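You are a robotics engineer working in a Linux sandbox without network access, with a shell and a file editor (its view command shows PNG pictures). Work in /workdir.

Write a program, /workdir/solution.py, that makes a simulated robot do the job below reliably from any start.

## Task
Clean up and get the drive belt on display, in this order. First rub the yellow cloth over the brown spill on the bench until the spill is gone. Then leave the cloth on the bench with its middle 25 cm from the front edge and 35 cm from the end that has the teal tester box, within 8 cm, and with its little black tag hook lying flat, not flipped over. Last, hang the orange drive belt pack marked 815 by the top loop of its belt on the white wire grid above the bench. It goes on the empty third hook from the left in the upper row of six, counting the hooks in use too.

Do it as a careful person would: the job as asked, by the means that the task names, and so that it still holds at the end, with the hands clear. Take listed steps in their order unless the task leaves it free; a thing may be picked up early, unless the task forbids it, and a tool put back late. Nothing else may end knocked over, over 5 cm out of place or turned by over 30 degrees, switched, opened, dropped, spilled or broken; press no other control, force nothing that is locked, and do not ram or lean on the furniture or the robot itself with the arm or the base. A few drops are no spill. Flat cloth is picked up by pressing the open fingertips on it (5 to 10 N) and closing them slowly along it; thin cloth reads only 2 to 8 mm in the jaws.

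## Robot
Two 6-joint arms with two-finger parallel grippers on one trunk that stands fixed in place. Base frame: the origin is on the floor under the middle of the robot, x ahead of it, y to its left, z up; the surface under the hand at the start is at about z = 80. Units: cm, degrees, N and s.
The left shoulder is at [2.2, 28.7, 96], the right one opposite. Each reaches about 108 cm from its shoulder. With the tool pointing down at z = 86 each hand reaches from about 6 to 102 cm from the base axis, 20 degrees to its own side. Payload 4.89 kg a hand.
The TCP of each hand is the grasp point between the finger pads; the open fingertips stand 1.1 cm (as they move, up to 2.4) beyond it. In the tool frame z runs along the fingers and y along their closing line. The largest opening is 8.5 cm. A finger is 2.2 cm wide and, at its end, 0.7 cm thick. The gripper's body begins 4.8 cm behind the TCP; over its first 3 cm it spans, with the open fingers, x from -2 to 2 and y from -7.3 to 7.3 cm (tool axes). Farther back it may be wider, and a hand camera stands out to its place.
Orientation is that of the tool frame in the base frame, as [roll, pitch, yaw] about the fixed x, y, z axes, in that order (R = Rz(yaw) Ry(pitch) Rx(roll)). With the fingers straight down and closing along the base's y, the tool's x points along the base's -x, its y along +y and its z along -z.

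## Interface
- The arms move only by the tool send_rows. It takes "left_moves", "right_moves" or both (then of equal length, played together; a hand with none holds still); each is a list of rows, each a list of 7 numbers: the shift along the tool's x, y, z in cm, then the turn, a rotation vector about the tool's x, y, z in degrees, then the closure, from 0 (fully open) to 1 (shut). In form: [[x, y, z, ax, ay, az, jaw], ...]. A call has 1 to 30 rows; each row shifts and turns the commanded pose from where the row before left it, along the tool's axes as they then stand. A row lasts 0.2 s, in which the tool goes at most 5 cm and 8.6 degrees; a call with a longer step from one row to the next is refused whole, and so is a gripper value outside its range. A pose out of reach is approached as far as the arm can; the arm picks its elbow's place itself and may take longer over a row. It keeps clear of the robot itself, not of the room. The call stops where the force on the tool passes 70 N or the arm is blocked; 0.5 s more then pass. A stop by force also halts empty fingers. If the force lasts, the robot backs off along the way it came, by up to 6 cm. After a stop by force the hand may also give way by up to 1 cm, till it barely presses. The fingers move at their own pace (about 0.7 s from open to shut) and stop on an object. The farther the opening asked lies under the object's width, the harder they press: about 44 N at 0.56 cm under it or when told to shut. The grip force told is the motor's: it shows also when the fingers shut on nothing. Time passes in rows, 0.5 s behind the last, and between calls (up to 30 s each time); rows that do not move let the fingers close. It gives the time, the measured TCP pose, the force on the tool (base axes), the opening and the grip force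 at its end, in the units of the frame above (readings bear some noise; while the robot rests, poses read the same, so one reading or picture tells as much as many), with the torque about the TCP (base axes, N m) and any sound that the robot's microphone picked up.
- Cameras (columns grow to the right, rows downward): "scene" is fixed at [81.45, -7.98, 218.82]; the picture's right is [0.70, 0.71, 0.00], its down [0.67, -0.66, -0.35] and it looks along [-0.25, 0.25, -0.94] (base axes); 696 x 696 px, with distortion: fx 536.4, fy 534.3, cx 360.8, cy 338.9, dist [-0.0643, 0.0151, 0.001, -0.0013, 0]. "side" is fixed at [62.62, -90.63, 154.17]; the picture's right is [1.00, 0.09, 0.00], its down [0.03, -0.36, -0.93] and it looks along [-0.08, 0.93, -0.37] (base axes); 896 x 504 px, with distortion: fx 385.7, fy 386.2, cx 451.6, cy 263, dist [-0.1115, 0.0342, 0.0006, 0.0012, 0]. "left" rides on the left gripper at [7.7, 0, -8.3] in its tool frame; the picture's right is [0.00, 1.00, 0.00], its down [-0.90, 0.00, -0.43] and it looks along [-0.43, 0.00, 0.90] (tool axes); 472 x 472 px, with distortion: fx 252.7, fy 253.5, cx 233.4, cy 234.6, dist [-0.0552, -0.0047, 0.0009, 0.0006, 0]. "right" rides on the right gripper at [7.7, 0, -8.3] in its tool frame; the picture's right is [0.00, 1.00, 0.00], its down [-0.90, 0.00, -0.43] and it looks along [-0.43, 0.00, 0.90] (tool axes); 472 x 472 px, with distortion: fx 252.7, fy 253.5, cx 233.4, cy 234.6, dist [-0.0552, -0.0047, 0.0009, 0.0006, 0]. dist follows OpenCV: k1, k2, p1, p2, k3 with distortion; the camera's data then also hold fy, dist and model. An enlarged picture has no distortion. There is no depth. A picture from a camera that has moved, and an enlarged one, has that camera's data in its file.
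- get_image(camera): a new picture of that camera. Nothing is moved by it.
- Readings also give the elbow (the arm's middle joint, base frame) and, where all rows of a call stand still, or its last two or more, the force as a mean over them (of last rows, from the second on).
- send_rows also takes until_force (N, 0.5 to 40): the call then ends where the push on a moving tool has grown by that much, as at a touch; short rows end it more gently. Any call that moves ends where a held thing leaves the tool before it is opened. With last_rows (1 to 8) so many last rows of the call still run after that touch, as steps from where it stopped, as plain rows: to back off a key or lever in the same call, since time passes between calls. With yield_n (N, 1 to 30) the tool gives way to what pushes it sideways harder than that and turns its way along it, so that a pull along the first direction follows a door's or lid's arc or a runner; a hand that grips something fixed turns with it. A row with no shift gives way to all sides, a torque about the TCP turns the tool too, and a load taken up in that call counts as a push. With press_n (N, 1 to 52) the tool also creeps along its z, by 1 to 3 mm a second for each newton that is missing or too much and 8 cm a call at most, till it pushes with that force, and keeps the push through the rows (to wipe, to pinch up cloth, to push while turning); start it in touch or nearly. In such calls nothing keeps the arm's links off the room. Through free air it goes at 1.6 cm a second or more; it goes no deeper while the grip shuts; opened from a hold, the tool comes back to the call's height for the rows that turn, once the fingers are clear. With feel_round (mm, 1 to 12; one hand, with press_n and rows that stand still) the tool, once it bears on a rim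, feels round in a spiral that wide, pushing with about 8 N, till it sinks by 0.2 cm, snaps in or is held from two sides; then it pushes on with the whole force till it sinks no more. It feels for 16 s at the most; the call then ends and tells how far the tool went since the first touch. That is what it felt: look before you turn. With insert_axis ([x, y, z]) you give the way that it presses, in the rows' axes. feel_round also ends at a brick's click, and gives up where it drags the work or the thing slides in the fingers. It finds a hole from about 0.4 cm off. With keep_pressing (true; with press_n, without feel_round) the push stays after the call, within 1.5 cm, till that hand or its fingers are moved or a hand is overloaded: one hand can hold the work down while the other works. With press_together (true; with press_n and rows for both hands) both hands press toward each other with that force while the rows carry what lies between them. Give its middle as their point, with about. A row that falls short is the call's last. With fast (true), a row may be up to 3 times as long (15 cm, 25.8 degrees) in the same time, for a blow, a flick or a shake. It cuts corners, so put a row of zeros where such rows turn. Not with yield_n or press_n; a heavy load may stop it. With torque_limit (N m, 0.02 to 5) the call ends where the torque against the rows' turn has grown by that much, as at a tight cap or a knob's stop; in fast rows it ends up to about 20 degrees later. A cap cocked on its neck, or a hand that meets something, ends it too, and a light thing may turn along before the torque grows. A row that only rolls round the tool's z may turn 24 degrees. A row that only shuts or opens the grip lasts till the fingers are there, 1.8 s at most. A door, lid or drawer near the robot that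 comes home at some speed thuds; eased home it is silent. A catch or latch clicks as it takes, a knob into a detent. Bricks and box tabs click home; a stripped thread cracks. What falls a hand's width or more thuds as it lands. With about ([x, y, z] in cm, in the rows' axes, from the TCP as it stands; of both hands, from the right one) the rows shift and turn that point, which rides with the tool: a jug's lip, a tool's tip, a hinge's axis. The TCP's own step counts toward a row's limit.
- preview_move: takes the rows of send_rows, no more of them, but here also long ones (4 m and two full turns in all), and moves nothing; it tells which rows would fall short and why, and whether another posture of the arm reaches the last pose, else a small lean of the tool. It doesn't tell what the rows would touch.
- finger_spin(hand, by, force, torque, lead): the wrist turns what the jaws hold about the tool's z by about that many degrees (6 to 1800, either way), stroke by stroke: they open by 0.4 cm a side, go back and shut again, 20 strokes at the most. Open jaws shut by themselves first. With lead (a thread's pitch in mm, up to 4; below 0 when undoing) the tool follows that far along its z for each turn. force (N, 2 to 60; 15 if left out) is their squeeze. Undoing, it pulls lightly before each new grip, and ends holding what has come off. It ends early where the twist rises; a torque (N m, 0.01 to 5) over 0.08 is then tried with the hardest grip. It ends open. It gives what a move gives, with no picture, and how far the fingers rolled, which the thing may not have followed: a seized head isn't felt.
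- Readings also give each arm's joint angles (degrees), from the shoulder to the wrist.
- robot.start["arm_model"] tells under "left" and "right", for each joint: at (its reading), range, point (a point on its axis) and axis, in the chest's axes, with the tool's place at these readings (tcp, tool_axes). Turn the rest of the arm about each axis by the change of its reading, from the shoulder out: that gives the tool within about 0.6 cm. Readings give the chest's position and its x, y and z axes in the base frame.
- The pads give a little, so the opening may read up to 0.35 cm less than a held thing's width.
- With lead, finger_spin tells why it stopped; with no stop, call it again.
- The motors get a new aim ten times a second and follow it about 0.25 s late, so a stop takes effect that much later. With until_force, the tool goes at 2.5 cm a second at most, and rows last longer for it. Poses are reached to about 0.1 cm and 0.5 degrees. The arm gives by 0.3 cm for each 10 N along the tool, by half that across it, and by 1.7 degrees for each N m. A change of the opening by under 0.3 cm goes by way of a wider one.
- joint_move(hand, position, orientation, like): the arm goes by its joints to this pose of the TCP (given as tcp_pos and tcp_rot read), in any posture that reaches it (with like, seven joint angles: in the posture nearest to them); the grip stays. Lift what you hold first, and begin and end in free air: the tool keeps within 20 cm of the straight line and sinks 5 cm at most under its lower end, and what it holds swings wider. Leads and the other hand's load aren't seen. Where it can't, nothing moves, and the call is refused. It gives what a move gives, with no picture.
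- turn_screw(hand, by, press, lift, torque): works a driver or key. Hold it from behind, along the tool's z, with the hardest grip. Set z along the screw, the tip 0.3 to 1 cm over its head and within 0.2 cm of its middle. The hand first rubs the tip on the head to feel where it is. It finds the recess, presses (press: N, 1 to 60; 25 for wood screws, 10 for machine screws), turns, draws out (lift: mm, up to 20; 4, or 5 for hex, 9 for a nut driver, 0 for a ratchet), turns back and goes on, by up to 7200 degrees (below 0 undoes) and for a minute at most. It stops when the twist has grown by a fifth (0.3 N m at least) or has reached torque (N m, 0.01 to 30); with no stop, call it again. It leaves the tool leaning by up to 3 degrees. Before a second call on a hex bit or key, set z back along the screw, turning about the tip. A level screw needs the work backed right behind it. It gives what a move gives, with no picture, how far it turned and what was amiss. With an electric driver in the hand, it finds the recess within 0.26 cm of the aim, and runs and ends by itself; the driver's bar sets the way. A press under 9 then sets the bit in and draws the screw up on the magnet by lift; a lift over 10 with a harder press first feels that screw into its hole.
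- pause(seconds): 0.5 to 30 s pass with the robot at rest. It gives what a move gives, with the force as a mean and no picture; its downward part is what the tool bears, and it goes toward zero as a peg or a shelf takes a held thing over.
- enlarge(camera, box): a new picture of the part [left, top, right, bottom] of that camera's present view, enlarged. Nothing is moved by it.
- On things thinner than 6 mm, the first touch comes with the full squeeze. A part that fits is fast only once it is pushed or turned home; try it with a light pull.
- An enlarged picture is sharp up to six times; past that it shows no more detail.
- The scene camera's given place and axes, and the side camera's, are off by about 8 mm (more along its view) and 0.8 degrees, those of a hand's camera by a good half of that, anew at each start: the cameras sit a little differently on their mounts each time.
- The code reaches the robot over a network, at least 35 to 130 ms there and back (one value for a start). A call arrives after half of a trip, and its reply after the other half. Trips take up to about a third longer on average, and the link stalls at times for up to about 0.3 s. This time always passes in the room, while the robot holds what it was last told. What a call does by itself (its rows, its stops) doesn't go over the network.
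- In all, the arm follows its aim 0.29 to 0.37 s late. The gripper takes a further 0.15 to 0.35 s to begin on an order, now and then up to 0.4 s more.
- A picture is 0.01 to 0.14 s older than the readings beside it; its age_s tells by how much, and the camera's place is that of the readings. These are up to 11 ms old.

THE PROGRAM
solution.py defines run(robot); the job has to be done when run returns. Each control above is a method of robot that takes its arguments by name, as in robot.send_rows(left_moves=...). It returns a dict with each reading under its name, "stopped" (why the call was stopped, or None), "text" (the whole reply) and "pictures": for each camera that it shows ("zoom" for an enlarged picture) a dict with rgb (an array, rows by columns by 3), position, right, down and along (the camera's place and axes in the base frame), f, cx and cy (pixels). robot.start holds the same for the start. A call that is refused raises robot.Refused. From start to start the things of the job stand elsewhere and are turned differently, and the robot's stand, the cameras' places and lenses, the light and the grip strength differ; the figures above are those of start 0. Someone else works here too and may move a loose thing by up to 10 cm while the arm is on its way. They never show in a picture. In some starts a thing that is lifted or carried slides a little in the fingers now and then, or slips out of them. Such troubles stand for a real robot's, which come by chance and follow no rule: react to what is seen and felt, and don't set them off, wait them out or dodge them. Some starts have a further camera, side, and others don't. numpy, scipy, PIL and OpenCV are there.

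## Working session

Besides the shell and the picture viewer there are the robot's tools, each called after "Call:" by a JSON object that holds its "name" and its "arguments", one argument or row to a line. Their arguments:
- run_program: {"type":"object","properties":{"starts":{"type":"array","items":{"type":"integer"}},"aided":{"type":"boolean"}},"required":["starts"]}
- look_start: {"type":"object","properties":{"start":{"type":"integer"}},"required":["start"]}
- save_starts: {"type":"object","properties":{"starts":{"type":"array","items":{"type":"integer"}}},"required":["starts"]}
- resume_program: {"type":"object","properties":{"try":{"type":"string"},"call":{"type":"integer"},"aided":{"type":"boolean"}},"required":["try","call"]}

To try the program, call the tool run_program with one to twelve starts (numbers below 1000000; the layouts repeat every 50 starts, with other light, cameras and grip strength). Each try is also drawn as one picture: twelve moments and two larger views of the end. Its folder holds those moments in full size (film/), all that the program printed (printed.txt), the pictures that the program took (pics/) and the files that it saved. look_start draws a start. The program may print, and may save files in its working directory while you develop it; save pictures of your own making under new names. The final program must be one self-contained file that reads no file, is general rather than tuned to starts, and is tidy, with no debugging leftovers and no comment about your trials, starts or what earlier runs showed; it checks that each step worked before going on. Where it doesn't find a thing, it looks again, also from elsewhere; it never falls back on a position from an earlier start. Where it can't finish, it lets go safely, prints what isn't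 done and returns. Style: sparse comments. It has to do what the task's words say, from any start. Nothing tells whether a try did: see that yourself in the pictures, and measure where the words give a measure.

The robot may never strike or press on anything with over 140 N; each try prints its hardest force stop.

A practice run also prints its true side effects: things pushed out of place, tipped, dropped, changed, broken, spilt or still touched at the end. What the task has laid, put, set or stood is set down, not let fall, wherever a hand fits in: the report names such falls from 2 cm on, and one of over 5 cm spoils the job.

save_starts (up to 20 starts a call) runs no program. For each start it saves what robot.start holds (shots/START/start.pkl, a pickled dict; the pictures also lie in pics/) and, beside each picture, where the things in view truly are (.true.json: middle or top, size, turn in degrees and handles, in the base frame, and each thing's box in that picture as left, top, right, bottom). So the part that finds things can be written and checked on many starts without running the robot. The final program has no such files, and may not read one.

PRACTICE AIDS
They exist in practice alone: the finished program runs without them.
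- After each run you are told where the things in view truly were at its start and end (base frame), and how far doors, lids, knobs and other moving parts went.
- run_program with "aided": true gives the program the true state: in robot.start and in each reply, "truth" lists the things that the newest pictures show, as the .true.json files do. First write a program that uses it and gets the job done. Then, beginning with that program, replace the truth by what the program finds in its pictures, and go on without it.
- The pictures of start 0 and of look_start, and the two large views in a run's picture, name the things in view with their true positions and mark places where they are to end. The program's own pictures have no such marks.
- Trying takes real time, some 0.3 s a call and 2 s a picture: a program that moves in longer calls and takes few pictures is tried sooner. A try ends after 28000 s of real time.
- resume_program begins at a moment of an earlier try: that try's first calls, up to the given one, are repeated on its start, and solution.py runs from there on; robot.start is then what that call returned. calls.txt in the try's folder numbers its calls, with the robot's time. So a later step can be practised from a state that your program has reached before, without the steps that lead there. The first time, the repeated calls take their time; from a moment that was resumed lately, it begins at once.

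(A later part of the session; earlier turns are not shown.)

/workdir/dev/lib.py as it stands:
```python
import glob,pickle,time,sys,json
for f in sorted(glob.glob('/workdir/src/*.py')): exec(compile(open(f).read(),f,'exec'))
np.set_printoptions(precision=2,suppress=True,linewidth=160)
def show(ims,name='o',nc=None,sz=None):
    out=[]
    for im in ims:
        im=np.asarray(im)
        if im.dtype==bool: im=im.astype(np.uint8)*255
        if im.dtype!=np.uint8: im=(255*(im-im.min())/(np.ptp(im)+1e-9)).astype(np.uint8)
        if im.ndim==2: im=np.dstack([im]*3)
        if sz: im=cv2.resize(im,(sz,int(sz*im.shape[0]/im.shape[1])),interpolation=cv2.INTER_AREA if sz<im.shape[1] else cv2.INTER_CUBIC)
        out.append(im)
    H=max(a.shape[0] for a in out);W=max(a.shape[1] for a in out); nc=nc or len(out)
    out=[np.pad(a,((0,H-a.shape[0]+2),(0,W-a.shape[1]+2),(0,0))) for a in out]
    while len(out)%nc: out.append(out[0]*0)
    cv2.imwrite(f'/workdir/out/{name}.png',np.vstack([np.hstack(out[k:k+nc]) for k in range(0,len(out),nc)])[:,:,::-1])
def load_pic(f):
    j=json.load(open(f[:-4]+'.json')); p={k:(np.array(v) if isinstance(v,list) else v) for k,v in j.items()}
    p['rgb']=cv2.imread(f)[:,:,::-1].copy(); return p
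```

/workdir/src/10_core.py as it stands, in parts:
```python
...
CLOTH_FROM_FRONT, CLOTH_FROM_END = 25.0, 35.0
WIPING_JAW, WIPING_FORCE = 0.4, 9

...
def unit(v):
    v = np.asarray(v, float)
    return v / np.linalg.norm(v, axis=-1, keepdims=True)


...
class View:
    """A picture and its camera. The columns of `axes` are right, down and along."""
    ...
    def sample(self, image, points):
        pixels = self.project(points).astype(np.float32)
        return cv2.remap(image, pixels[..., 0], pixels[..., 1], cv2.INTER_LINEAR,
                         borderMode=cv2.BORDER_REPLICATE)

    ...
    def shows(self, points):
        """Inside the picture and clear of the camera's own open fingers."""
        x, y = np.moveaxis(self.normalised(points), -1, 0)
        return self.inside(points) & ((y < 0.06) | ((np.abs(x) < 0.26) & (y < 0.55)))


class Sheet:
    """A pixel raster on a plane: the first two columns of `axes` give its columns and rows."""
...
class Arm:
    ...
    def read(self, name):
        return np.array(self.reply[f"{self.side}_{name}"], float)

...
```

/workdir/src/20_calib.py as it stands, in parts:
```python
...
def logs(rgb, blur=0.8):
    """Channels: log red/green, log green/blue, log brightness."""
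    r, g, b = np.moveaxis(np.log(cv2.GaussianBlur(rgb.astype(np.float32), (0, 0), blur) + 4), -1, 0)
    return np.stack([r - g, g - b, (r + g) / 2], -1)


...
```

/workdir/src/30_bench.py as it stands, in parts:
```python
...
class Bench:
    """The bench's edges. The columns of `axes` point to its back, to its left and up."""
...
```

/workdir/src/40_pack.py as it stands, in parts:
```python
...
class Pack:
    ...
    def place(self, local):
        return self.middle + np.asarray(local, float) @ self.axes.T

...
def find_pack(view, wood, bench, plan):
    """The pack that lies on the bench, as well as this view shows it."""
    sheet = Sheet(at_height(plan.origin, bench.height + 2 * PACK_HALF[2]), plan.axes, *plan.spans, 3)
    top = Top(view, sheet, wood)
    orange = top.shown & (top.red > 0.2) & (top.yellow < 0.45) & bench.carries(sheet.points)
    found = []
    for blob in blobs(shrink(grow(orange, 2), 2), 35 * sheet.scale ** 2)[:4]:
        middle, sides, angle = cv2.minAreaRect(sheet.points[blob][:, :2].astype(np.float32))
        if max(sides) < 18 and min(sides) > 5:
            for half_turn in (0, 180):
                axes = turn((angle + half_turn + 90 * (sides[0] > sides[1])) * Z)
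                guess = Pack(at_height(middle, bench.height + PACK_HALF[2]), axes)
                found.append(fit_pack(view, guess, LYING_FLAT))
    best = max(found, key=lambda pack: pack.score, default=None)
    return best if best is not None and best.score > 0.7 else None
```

View /workdir/out/o.png

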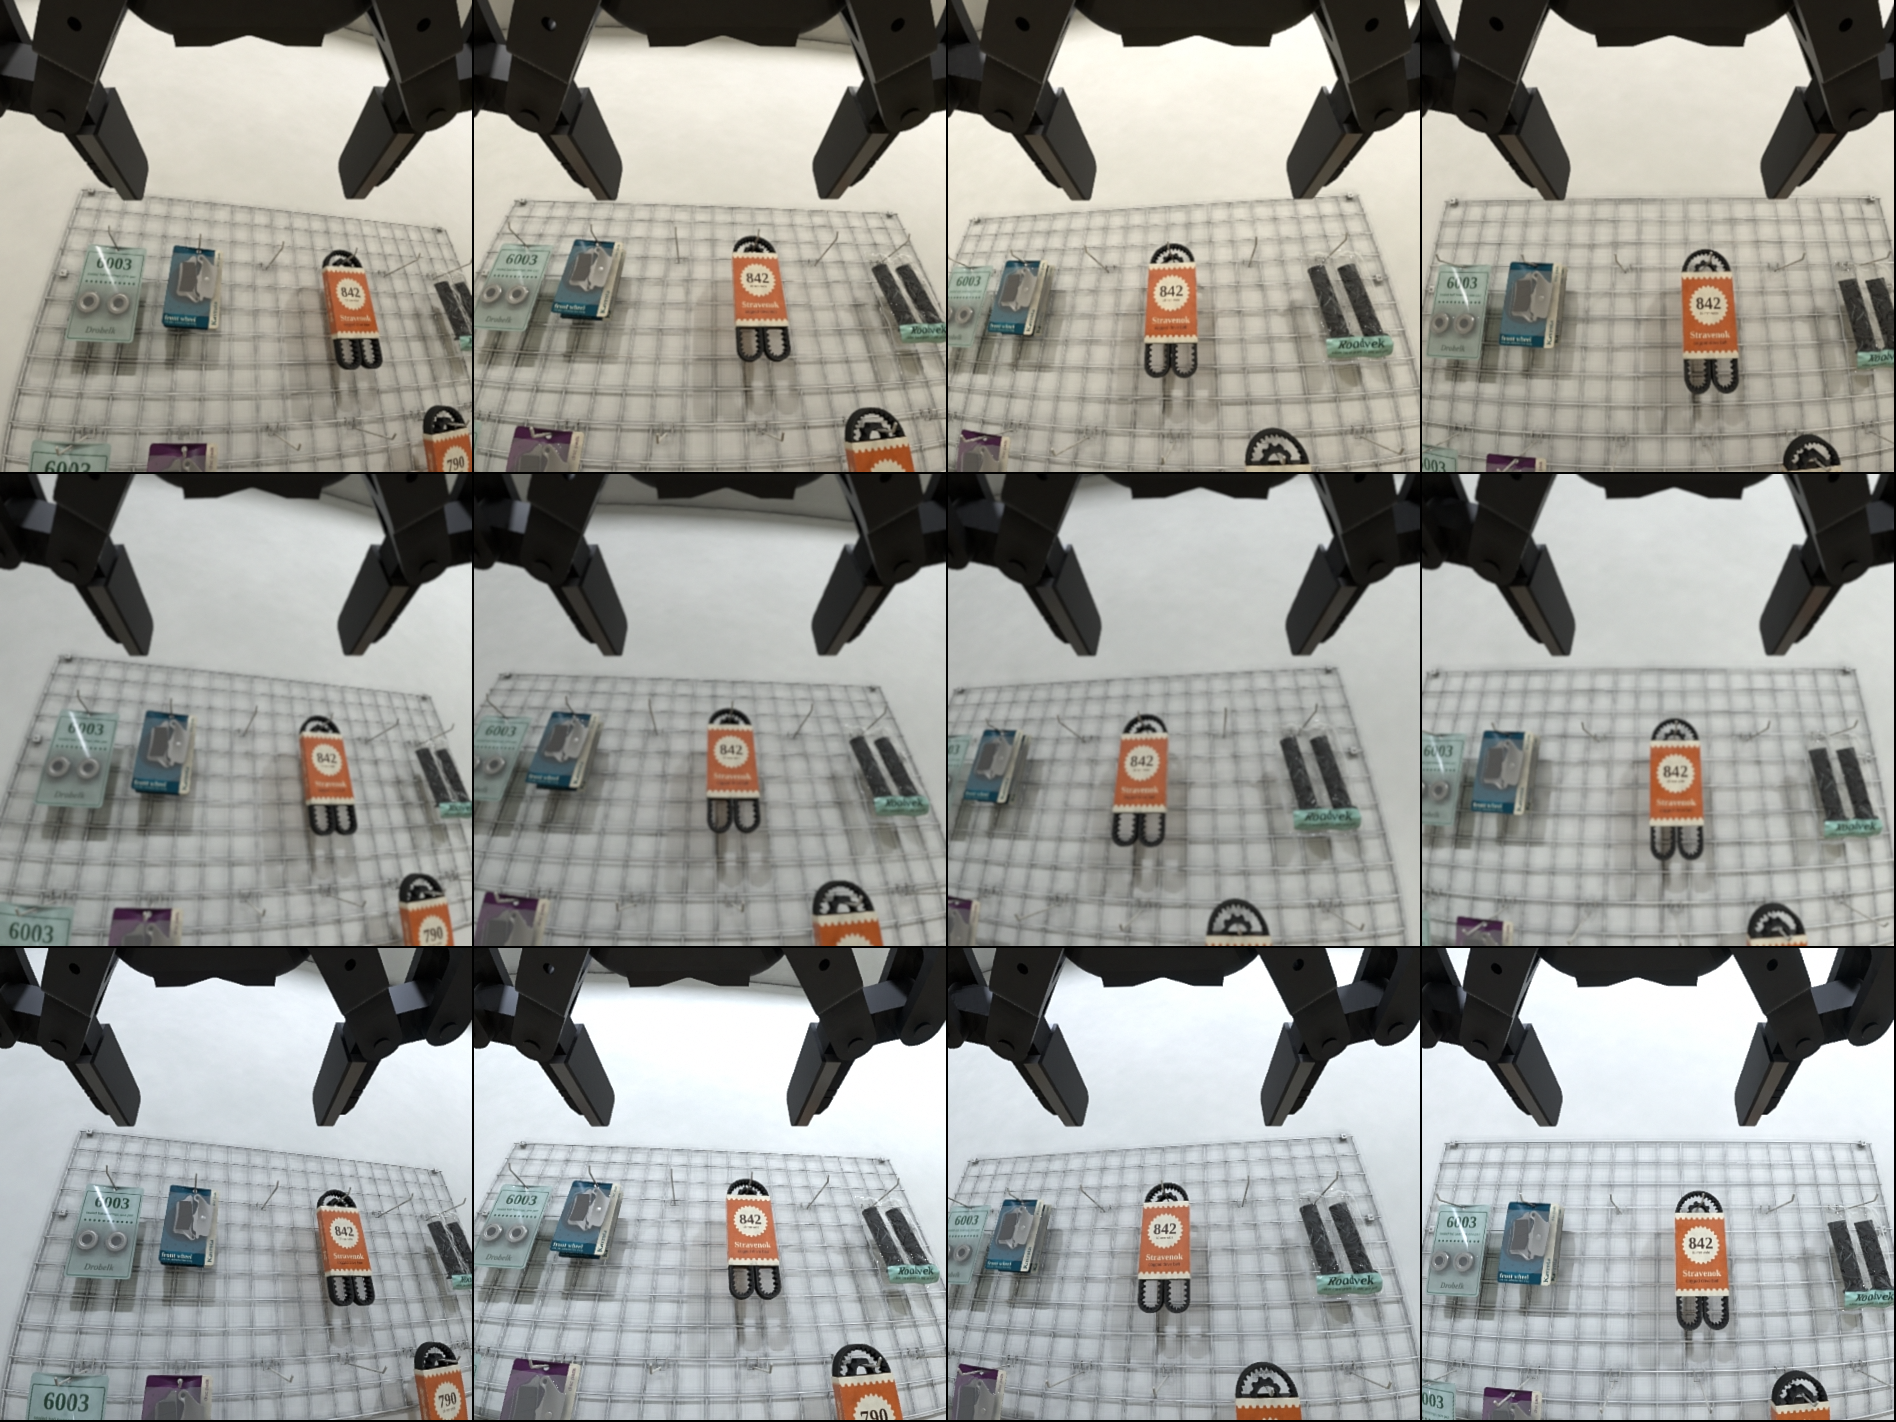

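View /workdir/out/o2.png

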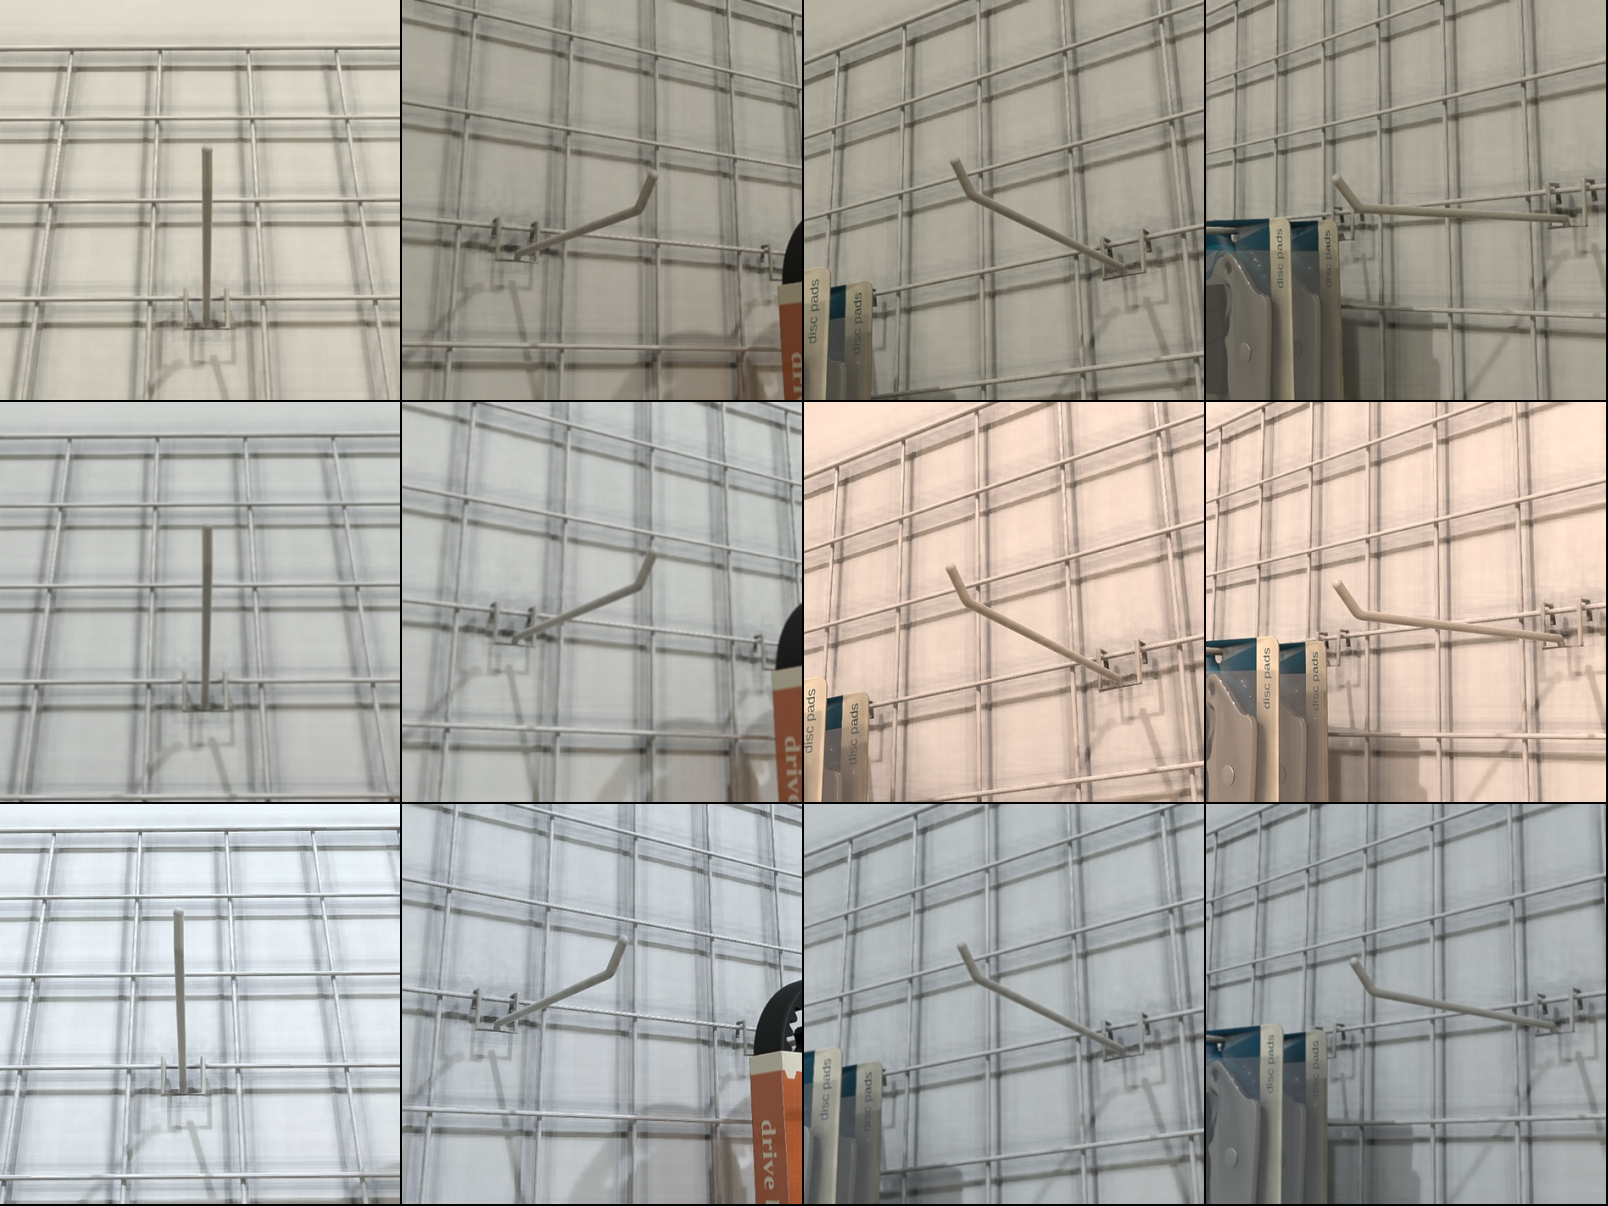

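```bash
cd /workdir; sed -i 's/best.score > 0.7 else/best.score > 0.85 else/' src/40_pack.py; cat > src/50_hook.py <<'E'


# ---------------------------------------------------------------- seeing the hooks

def rod_score(view, points, way, width):
    """How much darker than on both sides the view is along rods that run this way at `points`."""
    light = logs(view.rgb, 0.3 * width * view.focal[0]
                 / np.linalg.norm(points.mean((0, 1)) - view.position))[..., 2]
    aside = width * unit(np.cross(points - view.position, way))
    sides = np.minimum(view.sample(light, points + aside), view.sample(light, points - aside))
    return np.clip(sides - view.sample(light, points), -0.05, 0.15)


def hook_map(views, bench):
    """For each place on the wall, how well a hook that sticks out there fits the views."""
    sheet = Sheet(bench.place(bench.depth, 0), np.roll(bench.axes, -1, 1),
                  (bench.ends[-1], bench.ends[1]), (20, 85), 4)
    scores = []
    for view in views:
        slices = [sheet.points - out * bench.back for out in np.arange(7, 12.5, 0.75)]
        score = np.mean([rod_score(view, points, bench.back, 0.55) for points in slices], 0)
        scores.append(np.where(view.shows(slices[0]) & view.shows(slices[-1]), score, np.nan))
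    return sheet, np.array(scores)
E
cat >> dev/lib.py <<'E'
def fake_bench(D):
    b=Bench.__new__(Bench); c=D['truth']['bench top']['top']
    b.back,b.left,b.axes=X,Y,np.eye(3); b.height=79.96; b.origin=np.array([c[0]-39.8,0,79.96]); b.depth=79.5; b.ends={1:c[1]+80,-1:c[1]-80}
    return b
E
cat > dev/t_g1.py <<'E'
exec(open('/workdir/dev/lib.py').read())
ims=[]
for s in (0,8,27):
    D=pickle.load(open(f'runs/010_start{s}/data.pkl','rb')); b=fake_bench(D)
    t0=time.time(); sheet,S=hook_map([View(p,D['eleft']) for p in D['grid']],b); print(time.time()-t0)
    n=np.isfinite(S).sum(0); M=np.where(n>=2,np.nansum(S,0)/np.maximum(n,1),0); m=np.where(n>=2,np.nan_to_num(S,nan=1).min(0),0)
    for A in (M,m):
        pk=np.argwhere((A==ndimage.maximum_filter(A,17))&(A>0)); pk=sorted(pk,key=lambda i:-A[tuple(i)])[:12]
        print(s,[ (np.round(sheet.points[tuple(i)][1:],1).tolist(),round(float(A[tuple(i)]),3)) for i in pk])
        ims.append(np.clip(A,0,.12)[::-1,::-1])
show(ims,'o',2,800)
E
python dev/t_g1.py
```

```text
3.3723835945129395
0 [([-22.0, 142.7], 0.109), ([52.5, 142.5], 0.108), ([22.5, 142.7], 0.104), ([-7.5, 143.0], 0.099), ([38.2, 113.0], 0.097), ([-20.2, 125.5], 0.094), ([35.0, 112.7], 0.09), ([-10.2, 114.0], 0.08), ([9.2, 123.2], 0.073), ([8.2, 127.2], 0.071), ([11.5, 127.2], 0.056), ([10.0, 113.7], 0.054)]
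0 [([52.5, 142.5], 0.089), ([-22.2, 142.7], 0.078), ([22.5, 142.7], 0.078), ([36.8, 112.2], 0.078), ([-7.5, 143.0], 0.066), ([-20.2, 125.5], 0.05), ([-11.2, 112.2], 0.047), ([-17.2, 116.0], 0.041), ([41.5, 142.5], 0.04), ([-22.8, 139.0], 0.036), ([-9.0, 112.5], 0.033), ([-21.2, 128.0], 0.031)]
3.0423061847686768
8 [([-2.5, 142.7], 0.104), ([-17.2, 142.7], 0.1), ([57.2, 142.2], 0.099), ([27.5, 142.7], 0.085), ([13.2, 127.2], 0.078), ([9.5, 123.2], 0.072), ([14.0, 123.2], 0.069), ([-1.5, 115.0], 0.066), ([41.8, 112.5], 0.066), ([16.2, 127.2], 0.063), ([8.8, 127.0], 0.063), ([-20.0, 125.2], 0.06)]
8 [([57.0, 142.2], 0.095), ([-2.5, 142.7], 0.084), ([-17.2, 142.7], 0.071), ([54.0, 132.0], 0.047), ([-20.0, 125.2], 0.046), ([27.8, 143.0], 0.044), ([41.5, 130.2], 0.038), ([9.0, 127.0], 0.037), ([46.5, 142.7], 0.037), ([41.5, 112.5], 0.036), ([12.2, 127.0], 0.035), ([-1.5, 115.0], 0.03)]
3.3778107166290283
27 [([-7.2, 142.7], 0.13), ([22.8, 143.0], 0.128), ([52.8, 142.7], 0.122), ([-22.0, 142.7], 0.12), ([-23.2, 125.2], 0.087), ([-6.0, 107.2], 0.08), ([9.2, 123.2], 0.074), ([35.0, 113.0], 0.074), ([11.5, 127.2], 0.074), ([-8.0, 113.5], 0.073), ([-11.0, 112.2], 0.066), ([8.2, 127.2], 0.062)]
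27 [([-7.2, 142.7], 0.117), ([52.8, 142.7], 0.11), ([-22.0, 142.7], 0.104), ([22.8, 143.0], 0.104), ([-6.0, 107.2], 0.079), ([-23.2, 125.2], 0.052), ([4.2, 127.2], 0.042), ([49.5, 111.7], 0.041), ([-11.0, 112.2], 0.035), ([36.8, 112.2], 0.033), ([-7.8, 113.5], 0.031), ([-19.8, 127.0], 0.03)]
```

View /workdir/out/o.png

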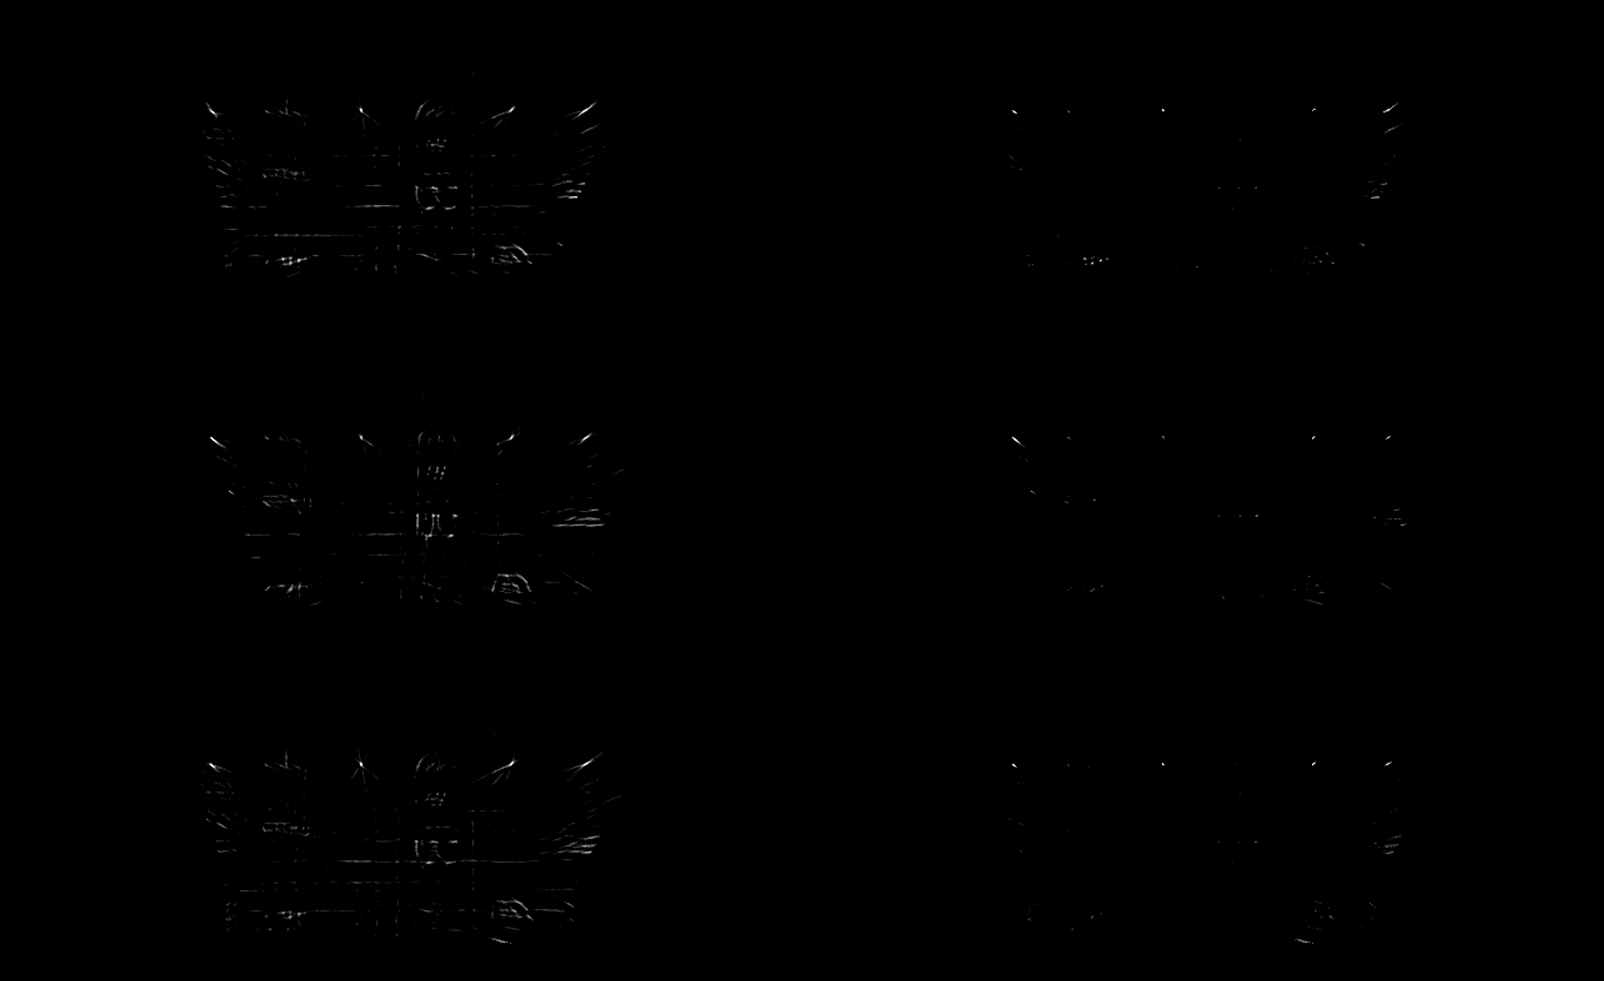

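```bash
cd /workdir; cat > src/50_hook.py <<'E'


# ---------------------------------------------------------------- seeing the hooks
# A hook is a level rod with an upturned tip; its place is that of the bend between them.

HOOK_OUT, HOOK_TIP = 12.0, 0.9


def rod_score(view, points, way, width):
    """How much darker than on both sides the view is along rods that run this way at `points`."""
    pixels = width * view.focal[0] / np.linalg.norm(points.mean((0, 1)) - view.position)
    light = logs(view.rgb, 0.3 * pixels)[..., 2]
    aside = width * unit(np.cross(points - view.position, way))
    sides = np.minimum(view.sample(light, points + aside), view.sample(light, points - aside))
    return np.clip(sides - view.sample(light, points), -0.05, 0.15)


def find_hook_row(views, bench):
    """The hooks of the highest row of evenly spaced ones, from left to right, or None."""
    sheet = Sheet(bench.place(bench.depth, 0), np.roll(bench.axes, -1, 1),
                  (bench.ends[-1], bench.ends[1]), (25, 85), 4)
    total = count = 0
    for view in views:
        slices = [sheet.points - out * bench.back for out in np.linspace(7, HOOK_OUT, 7)]
        shown = view.shows(slices[0]) & view.shows(slices[-1])
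        total += shown * np.mean([rod_score(view, points, bench.back, 0.55) for points in slices], 0)
        count += shown
    score = ndimage.maximum_filter(total / np.maximum(count, 3), (3, 5))
    width, combs = score.shape[1], []
    for pitch in np.arange(10, 22, 0.125) * sheet.scale:
        steps = np.round(pitch * np.arange(HOOKS_IN_ROW + 2)).astype(int)
        teeth = np.array([score[:, step:step + width - steps[-1]] for step in steps])
        fit = teeth[1:-1].mean(0) - np.maximum(teeth[[0, -1]], 0).mean(0) / 3
        fit[(teeth[[1, -2]].min(0) < 0.035) | (teeth[[0, -1]].max(0) > 0.035)] = 0
        combs += [(fit[row].max(), row, fit[row].argmax() + steps[1:-1]) for row in range(len(fit))]
    best = max(comb[0] for comb in combs)
    if best < 0.04:
        return None
    highest = max(row for fit, row, _ in combs if fit > 0.75 * best)
    _, row, columns = max((comb for comb in combs if comb[1] > highest - 3 * sheet.scale),
                          key=lambda comb: comb[0])
    return sheet.points[row, columns[::-1]] - HOOK_OUT * bench.back


def refine_hook(views, bend, bench):
    """The bend's exact place from close views; None unless they show the whole hook bare."""
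    def scores(bends, way, lengths):
        points = bends[:, None] + np.outer(lengths, way)
        return np.mean([rod_score(view, points, way, 0.36) for view in views], 0)

    def best(bends, score):
        weight = np.maximum(score - 0.85 * score.max(), 0) + 1e-9
        return np.average(bends, 0, weight), score.max()

    tip, rod = Z - bench.back, np.linspace(0.5, 9, 18)
    bends = Sheet(bend, np.roll(bench.axes, -1, 1), (-1.5, 1.5), (-1.5, 1.5), 20).points.reshape(-1, 3)
    bend, _ = best(bends, scores(bends, bench.back, rod).mean(1))
    bends = bend + np.outer(np.arange(-3, 3, 0.05), bench.back)
    bend, tip_score = best(bends, scores(bends, tip, np.linspace(0.25, HOOK_TIP - 0.1, 6)).mean(1))
    rod_scores = scores(bend[None], bench.back, rod).reshape(3, -1).mean(1)
    return bend if min(tip_score, *rod_scores) > 0.04 else None
E
sed -i 's/^WIPING_JAW, WIPING_FORCE = 0.4, 9/HOOKS_IN_ROW, WANTED_HOOK = 6, 2\nWIPING_JAW, WIPING_FORCE = 0.4, 9/' src/10_core.py
cat > dev/t_g1.py <<'E'
exec(open('/workdir/dev/lib.py').read())
ims=[]
for s in (0,8,27):
    D=pickle.load(open(f'runs/010_start{s}/data.pkl','rb')); b=fake_bench(D)
    t0=time.time(); row=find_hook_row([View(p,D['eleft']) for p in D['grid']],b); print(row.T,time.time()-t0)
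    T=np.array(D['truth']['third upper bench hook']['top'])+[-4.95,0,-.18]
    V=[View(p,D['eleft']) for p in D['hookL']]+[View(p,D['eright']) for p in D['hookR']]
    for sel in ([0,1,2,3],[1,2],[0,1],[2,3],[0,1,2]):
        t0=time.time(); r=refine_hook([V[i] for i in sel],row[2],b); print(sel,None if r is None else r-T,time.time()-t0)
    print('wrong',refine_hook(V,row[2]+[0,4,0],b))
E
python dev/t_g1.py
```

```text
[[ 92.7   92.7   92.7   92.7   92.7   92.7 ]
 [ 53.    38.    23.     8.    -7.   -22.  ]
 [142.71 142.71 142.71 142.71 142.71 142.71]] 3.137178897857666
[0, 1, 2, 3] [-0.    0.05 -0.09] 0.3013288974761963
[1, 2] [ 0.02  0.02 -0.06] 0.15536904335021973
[0, 1] [-0.02  0.07 -0.08] 0.14216351509094238
[2, 3] [-0.06 -0.06 -0.13] 0.14444231986999512
[0, 1, 2] [ 0.02  0.06 -0.05] 0.2512829303741455
wrong None
[[ 97.7   97.7   97.7   97.7   97.7   97.7 ]
 [ 57.    42.25  27.25  12.25  -2.5  -17.25]
 [142.46 142.46 142.46 142.46 142.46 142.46]] 3.7086992263793945
[0, 1, 2, 3] [ 0.07  0.09 -0.08] 0.31773996353149414
[1, 2] [ 0.08  0.09 -0.06] 0.17236638069152832
[0, 1] [ 0.12  0.07 -0.05] 0.1569979190826416
[2, 3] [ 0.05  0.07 -0.1 ] 0.15594887733459473
[0, 1, 2] [ 0.08  0.09 -0.06] 0.22673559188842773
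wrong None
[[102.7  102.7  102.7  102.7  102.7  102.7 ]
 [ 52.25  37.5   22.75   8.    -6.75 -21.5 ]
 [142.71 142.71 142.71 142.71 142.71 142.71]] 3.328397035598755
[0, 1, 2, 3] [ 0.    0.1  -0.07] 0.24506616592407227
[1, 2] [-0.08  0.14 -0.07] 0.12516498565673828
[0, 1] [-0.07  0.06 -0.02] 0.1242220401763916
[2, 3] [ 0.16  0.25 -0.02] 0.12669920921325684
[0, 1, 2] [-0.08  0.1  -0.07] 0.18065810203552246
wrong None
```

```bash
cd /workdir; python - <<'E'
import pickle
s=pickle.load(open('shots/0/start.pkl','rb'))
m=s['arm_model']; print(type(m['left'])); print(m['left'])
E
cat runs/012_start4/printed.txt | cut -c1-190; cat runs/013_start0/calls.txt | head -20; ls -la --time-style=full-iso runs/013_start0 | head
```

```text
<class 'dict'>
{'at': [16.17, 9.93, 0.0, 12.29, 22.22, 89.99, 16.17], 'range': [[-170.0, 170.0], [-95.0, 112.0], [0.0, 0.0], [2.0, 164.0], [-66.0, 273.0], [-170.0, 170.0], [-175.0, 175.0]], 'point': [[6.0, 42.0, 0.0], [2.16, 28.75, 0.0], [2.16, 28.75, 0.0], [12.84, 39.29, 41.86], [27.08, 35.16, 78.15], [23.54, 22.96, 78.15], [33.15, 20.17, 68.15]], 'axis': [[0.0, 0.0, -1.0], [0.2785, 0.9604, 0.0], [0.0, 0.0, 0.0], [0.2785, 0.9604, 0.0], [-0.2785, -0.9604, 0.0], [0.9604, -0.2785, 0.0001], [0.0, 0.0001, 1.0]], 'slides': [False, False, False, False, False, False, False], 'tcp': [33.15, 20.17, 53.95], 'tool_axes': [[-1.0, 0.0, 0.0], [0.0, 1.0, -0.0001], [0.0, -0.0001, -1.0]]}
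   in hand (array([ 0.05, -0.09, 13.79]), [57.1, 21.4, 81.1], -101.0, 0)
   in hand (array([-8.39,  0.04,  5.01]), [57.1, 21.4, 81.1], -101.0, 0)
[0. 0. 0.]
down 9.4 F [-1.1, 0.8, -0.4] M [0.0, -0.01, 0.01] gap 3.53 0.0  
seat 10.7 F [0.3, 0.8, -0.1] M [0.04, 0.01, 0.0] gap 3.53 0.0  
shut 12.6 F [-0.6, -0.1, -0.6] M [-0.02, -0.02, 0.0] gap 2.1 26.1  
lift 14.5 F [-1.0, 0.5, -2.1] M [0.02, 0.14, 0.03] gap 2.1 25.7  
   in hand (array([-7.86, -0.01,  1.55]), [57.3, 21.4, 95.5], -101.0, 1)
round 16.4 F [-0.6, -0.2, -1.9] M [-0.01, 0.1, -0.01] gap 2.1 26.6  
up 19.4 F [0.6, 0.0, -0.8] M [-0.02, 0.04, 0.0] gap 2.1 27.1  
   in hand (array([-7.83, -0.04,  1.72]), [53.6, 21.6, 127.7], -91.0, 89)
before 23.3 F [0.7, -1.0, -0.6] M [0.04, 0.07, 0.02] gap 2.1 26.9  
   in hand (array([-7.87, -0.04,  1.65]), [85.4, 22.5, 137.9], -90.0, 64)
(-2, 1.4, 25) 25.5 F [0.0, 0.3, -2.3] M [0.02, 0.06, -0.02] gap 2.1 27.2  
(0, 0.24, 25) 27.4 F [-0.2, -0.1, -2.3] M [0.01, 0.05, -0.01] gap 2.1 26.6  
(0.5, 0.08, 15) 29.8 F [-0.9, 0.0, -1.7] M [0.0, 0.07, 0.02] gap 2.1 26.7  
(1.3, 0, 0) 33.1 F [0.4, -0.2, -1.5] M [0.02, 0.03, -0.03] gap 2.1 26.7  
(4.5, 0, 0) 35.6 F [0.9, 0.7, -1.9] M [-0.01, 0.07, 0.0] gap 2.1 27.3  
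   in hand (array([-7.87,  0.01,  1.65]), [97.6, 22.5, 135.0], -91.0, 89)
lower 37.6 F [-0.1, 0.9, -0.4] M [-0.02, -0.03, -0.01] gap 2.1 27.5 stopped in row 7 (left hand): the force on the tool changed by as much as was asked; the c 
back 42.6 F [0.0, 0.2, -0.3] M [0.0, 0.01, -0.03] gap 3.63 0.1  
   in hand (array([-7.95, -0.08, 13.78]), [97.9, 22.5, 134.5], -90.0, 90)
1 2.6 s send_rows
2 4.2 s send_rows
3 6.3 s send_rows
4 6.4 s get_image
5 9.4 s send_rows
6 9.5 s get_image
7 12.6 s send_rows
8 12.8 s get_image
9 15.9 s send_rows
10 16.0 s get_image
11 22.0 s send_rows
12 24.2 s send_rows
13 24.3 s get_image
14 27.2 s send_rows
15 27.4 s get_image
16 30.5 s send_rows
17 30.6 s get_image
18 33.8 s send_rows
19 33.9 s get_image
20 39.5 s send_rows
total 8396
drwxr-xr-x  4 agent agent    4096 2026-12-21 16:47:37.218252285 +0000 .
drwxr-xr-x 23 agent agent    4096 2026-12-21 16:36:19.570228930 +0000 ..
-rw-r--r--  1 agent agent    2794 1970-01-01 00:00:00.000000000 +0000 calls.txt
-rw-r--r--  1 agent agent 7357457 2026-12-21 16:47:07.650251266 +0000 data.pkl
drwxr-xr-x  2 agent agent    4096 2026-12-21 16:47:37.194252284 +0000 film
-rw-r--r--  1 agent agent 1182107 1970-01-01 00:00:00.000000000 +0000 film.png
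drwxr-xr-x  2 agent agent    4096 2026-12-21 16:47:09.145511986 +0000 pics
-rw-r--r--  1 agent agent    1049 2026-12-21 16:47:09.170251318 +0000 printed.txt
-rw-r--r--  1 agent agent   27149 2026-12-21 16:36:19.577886381 +0000 solution.py
```

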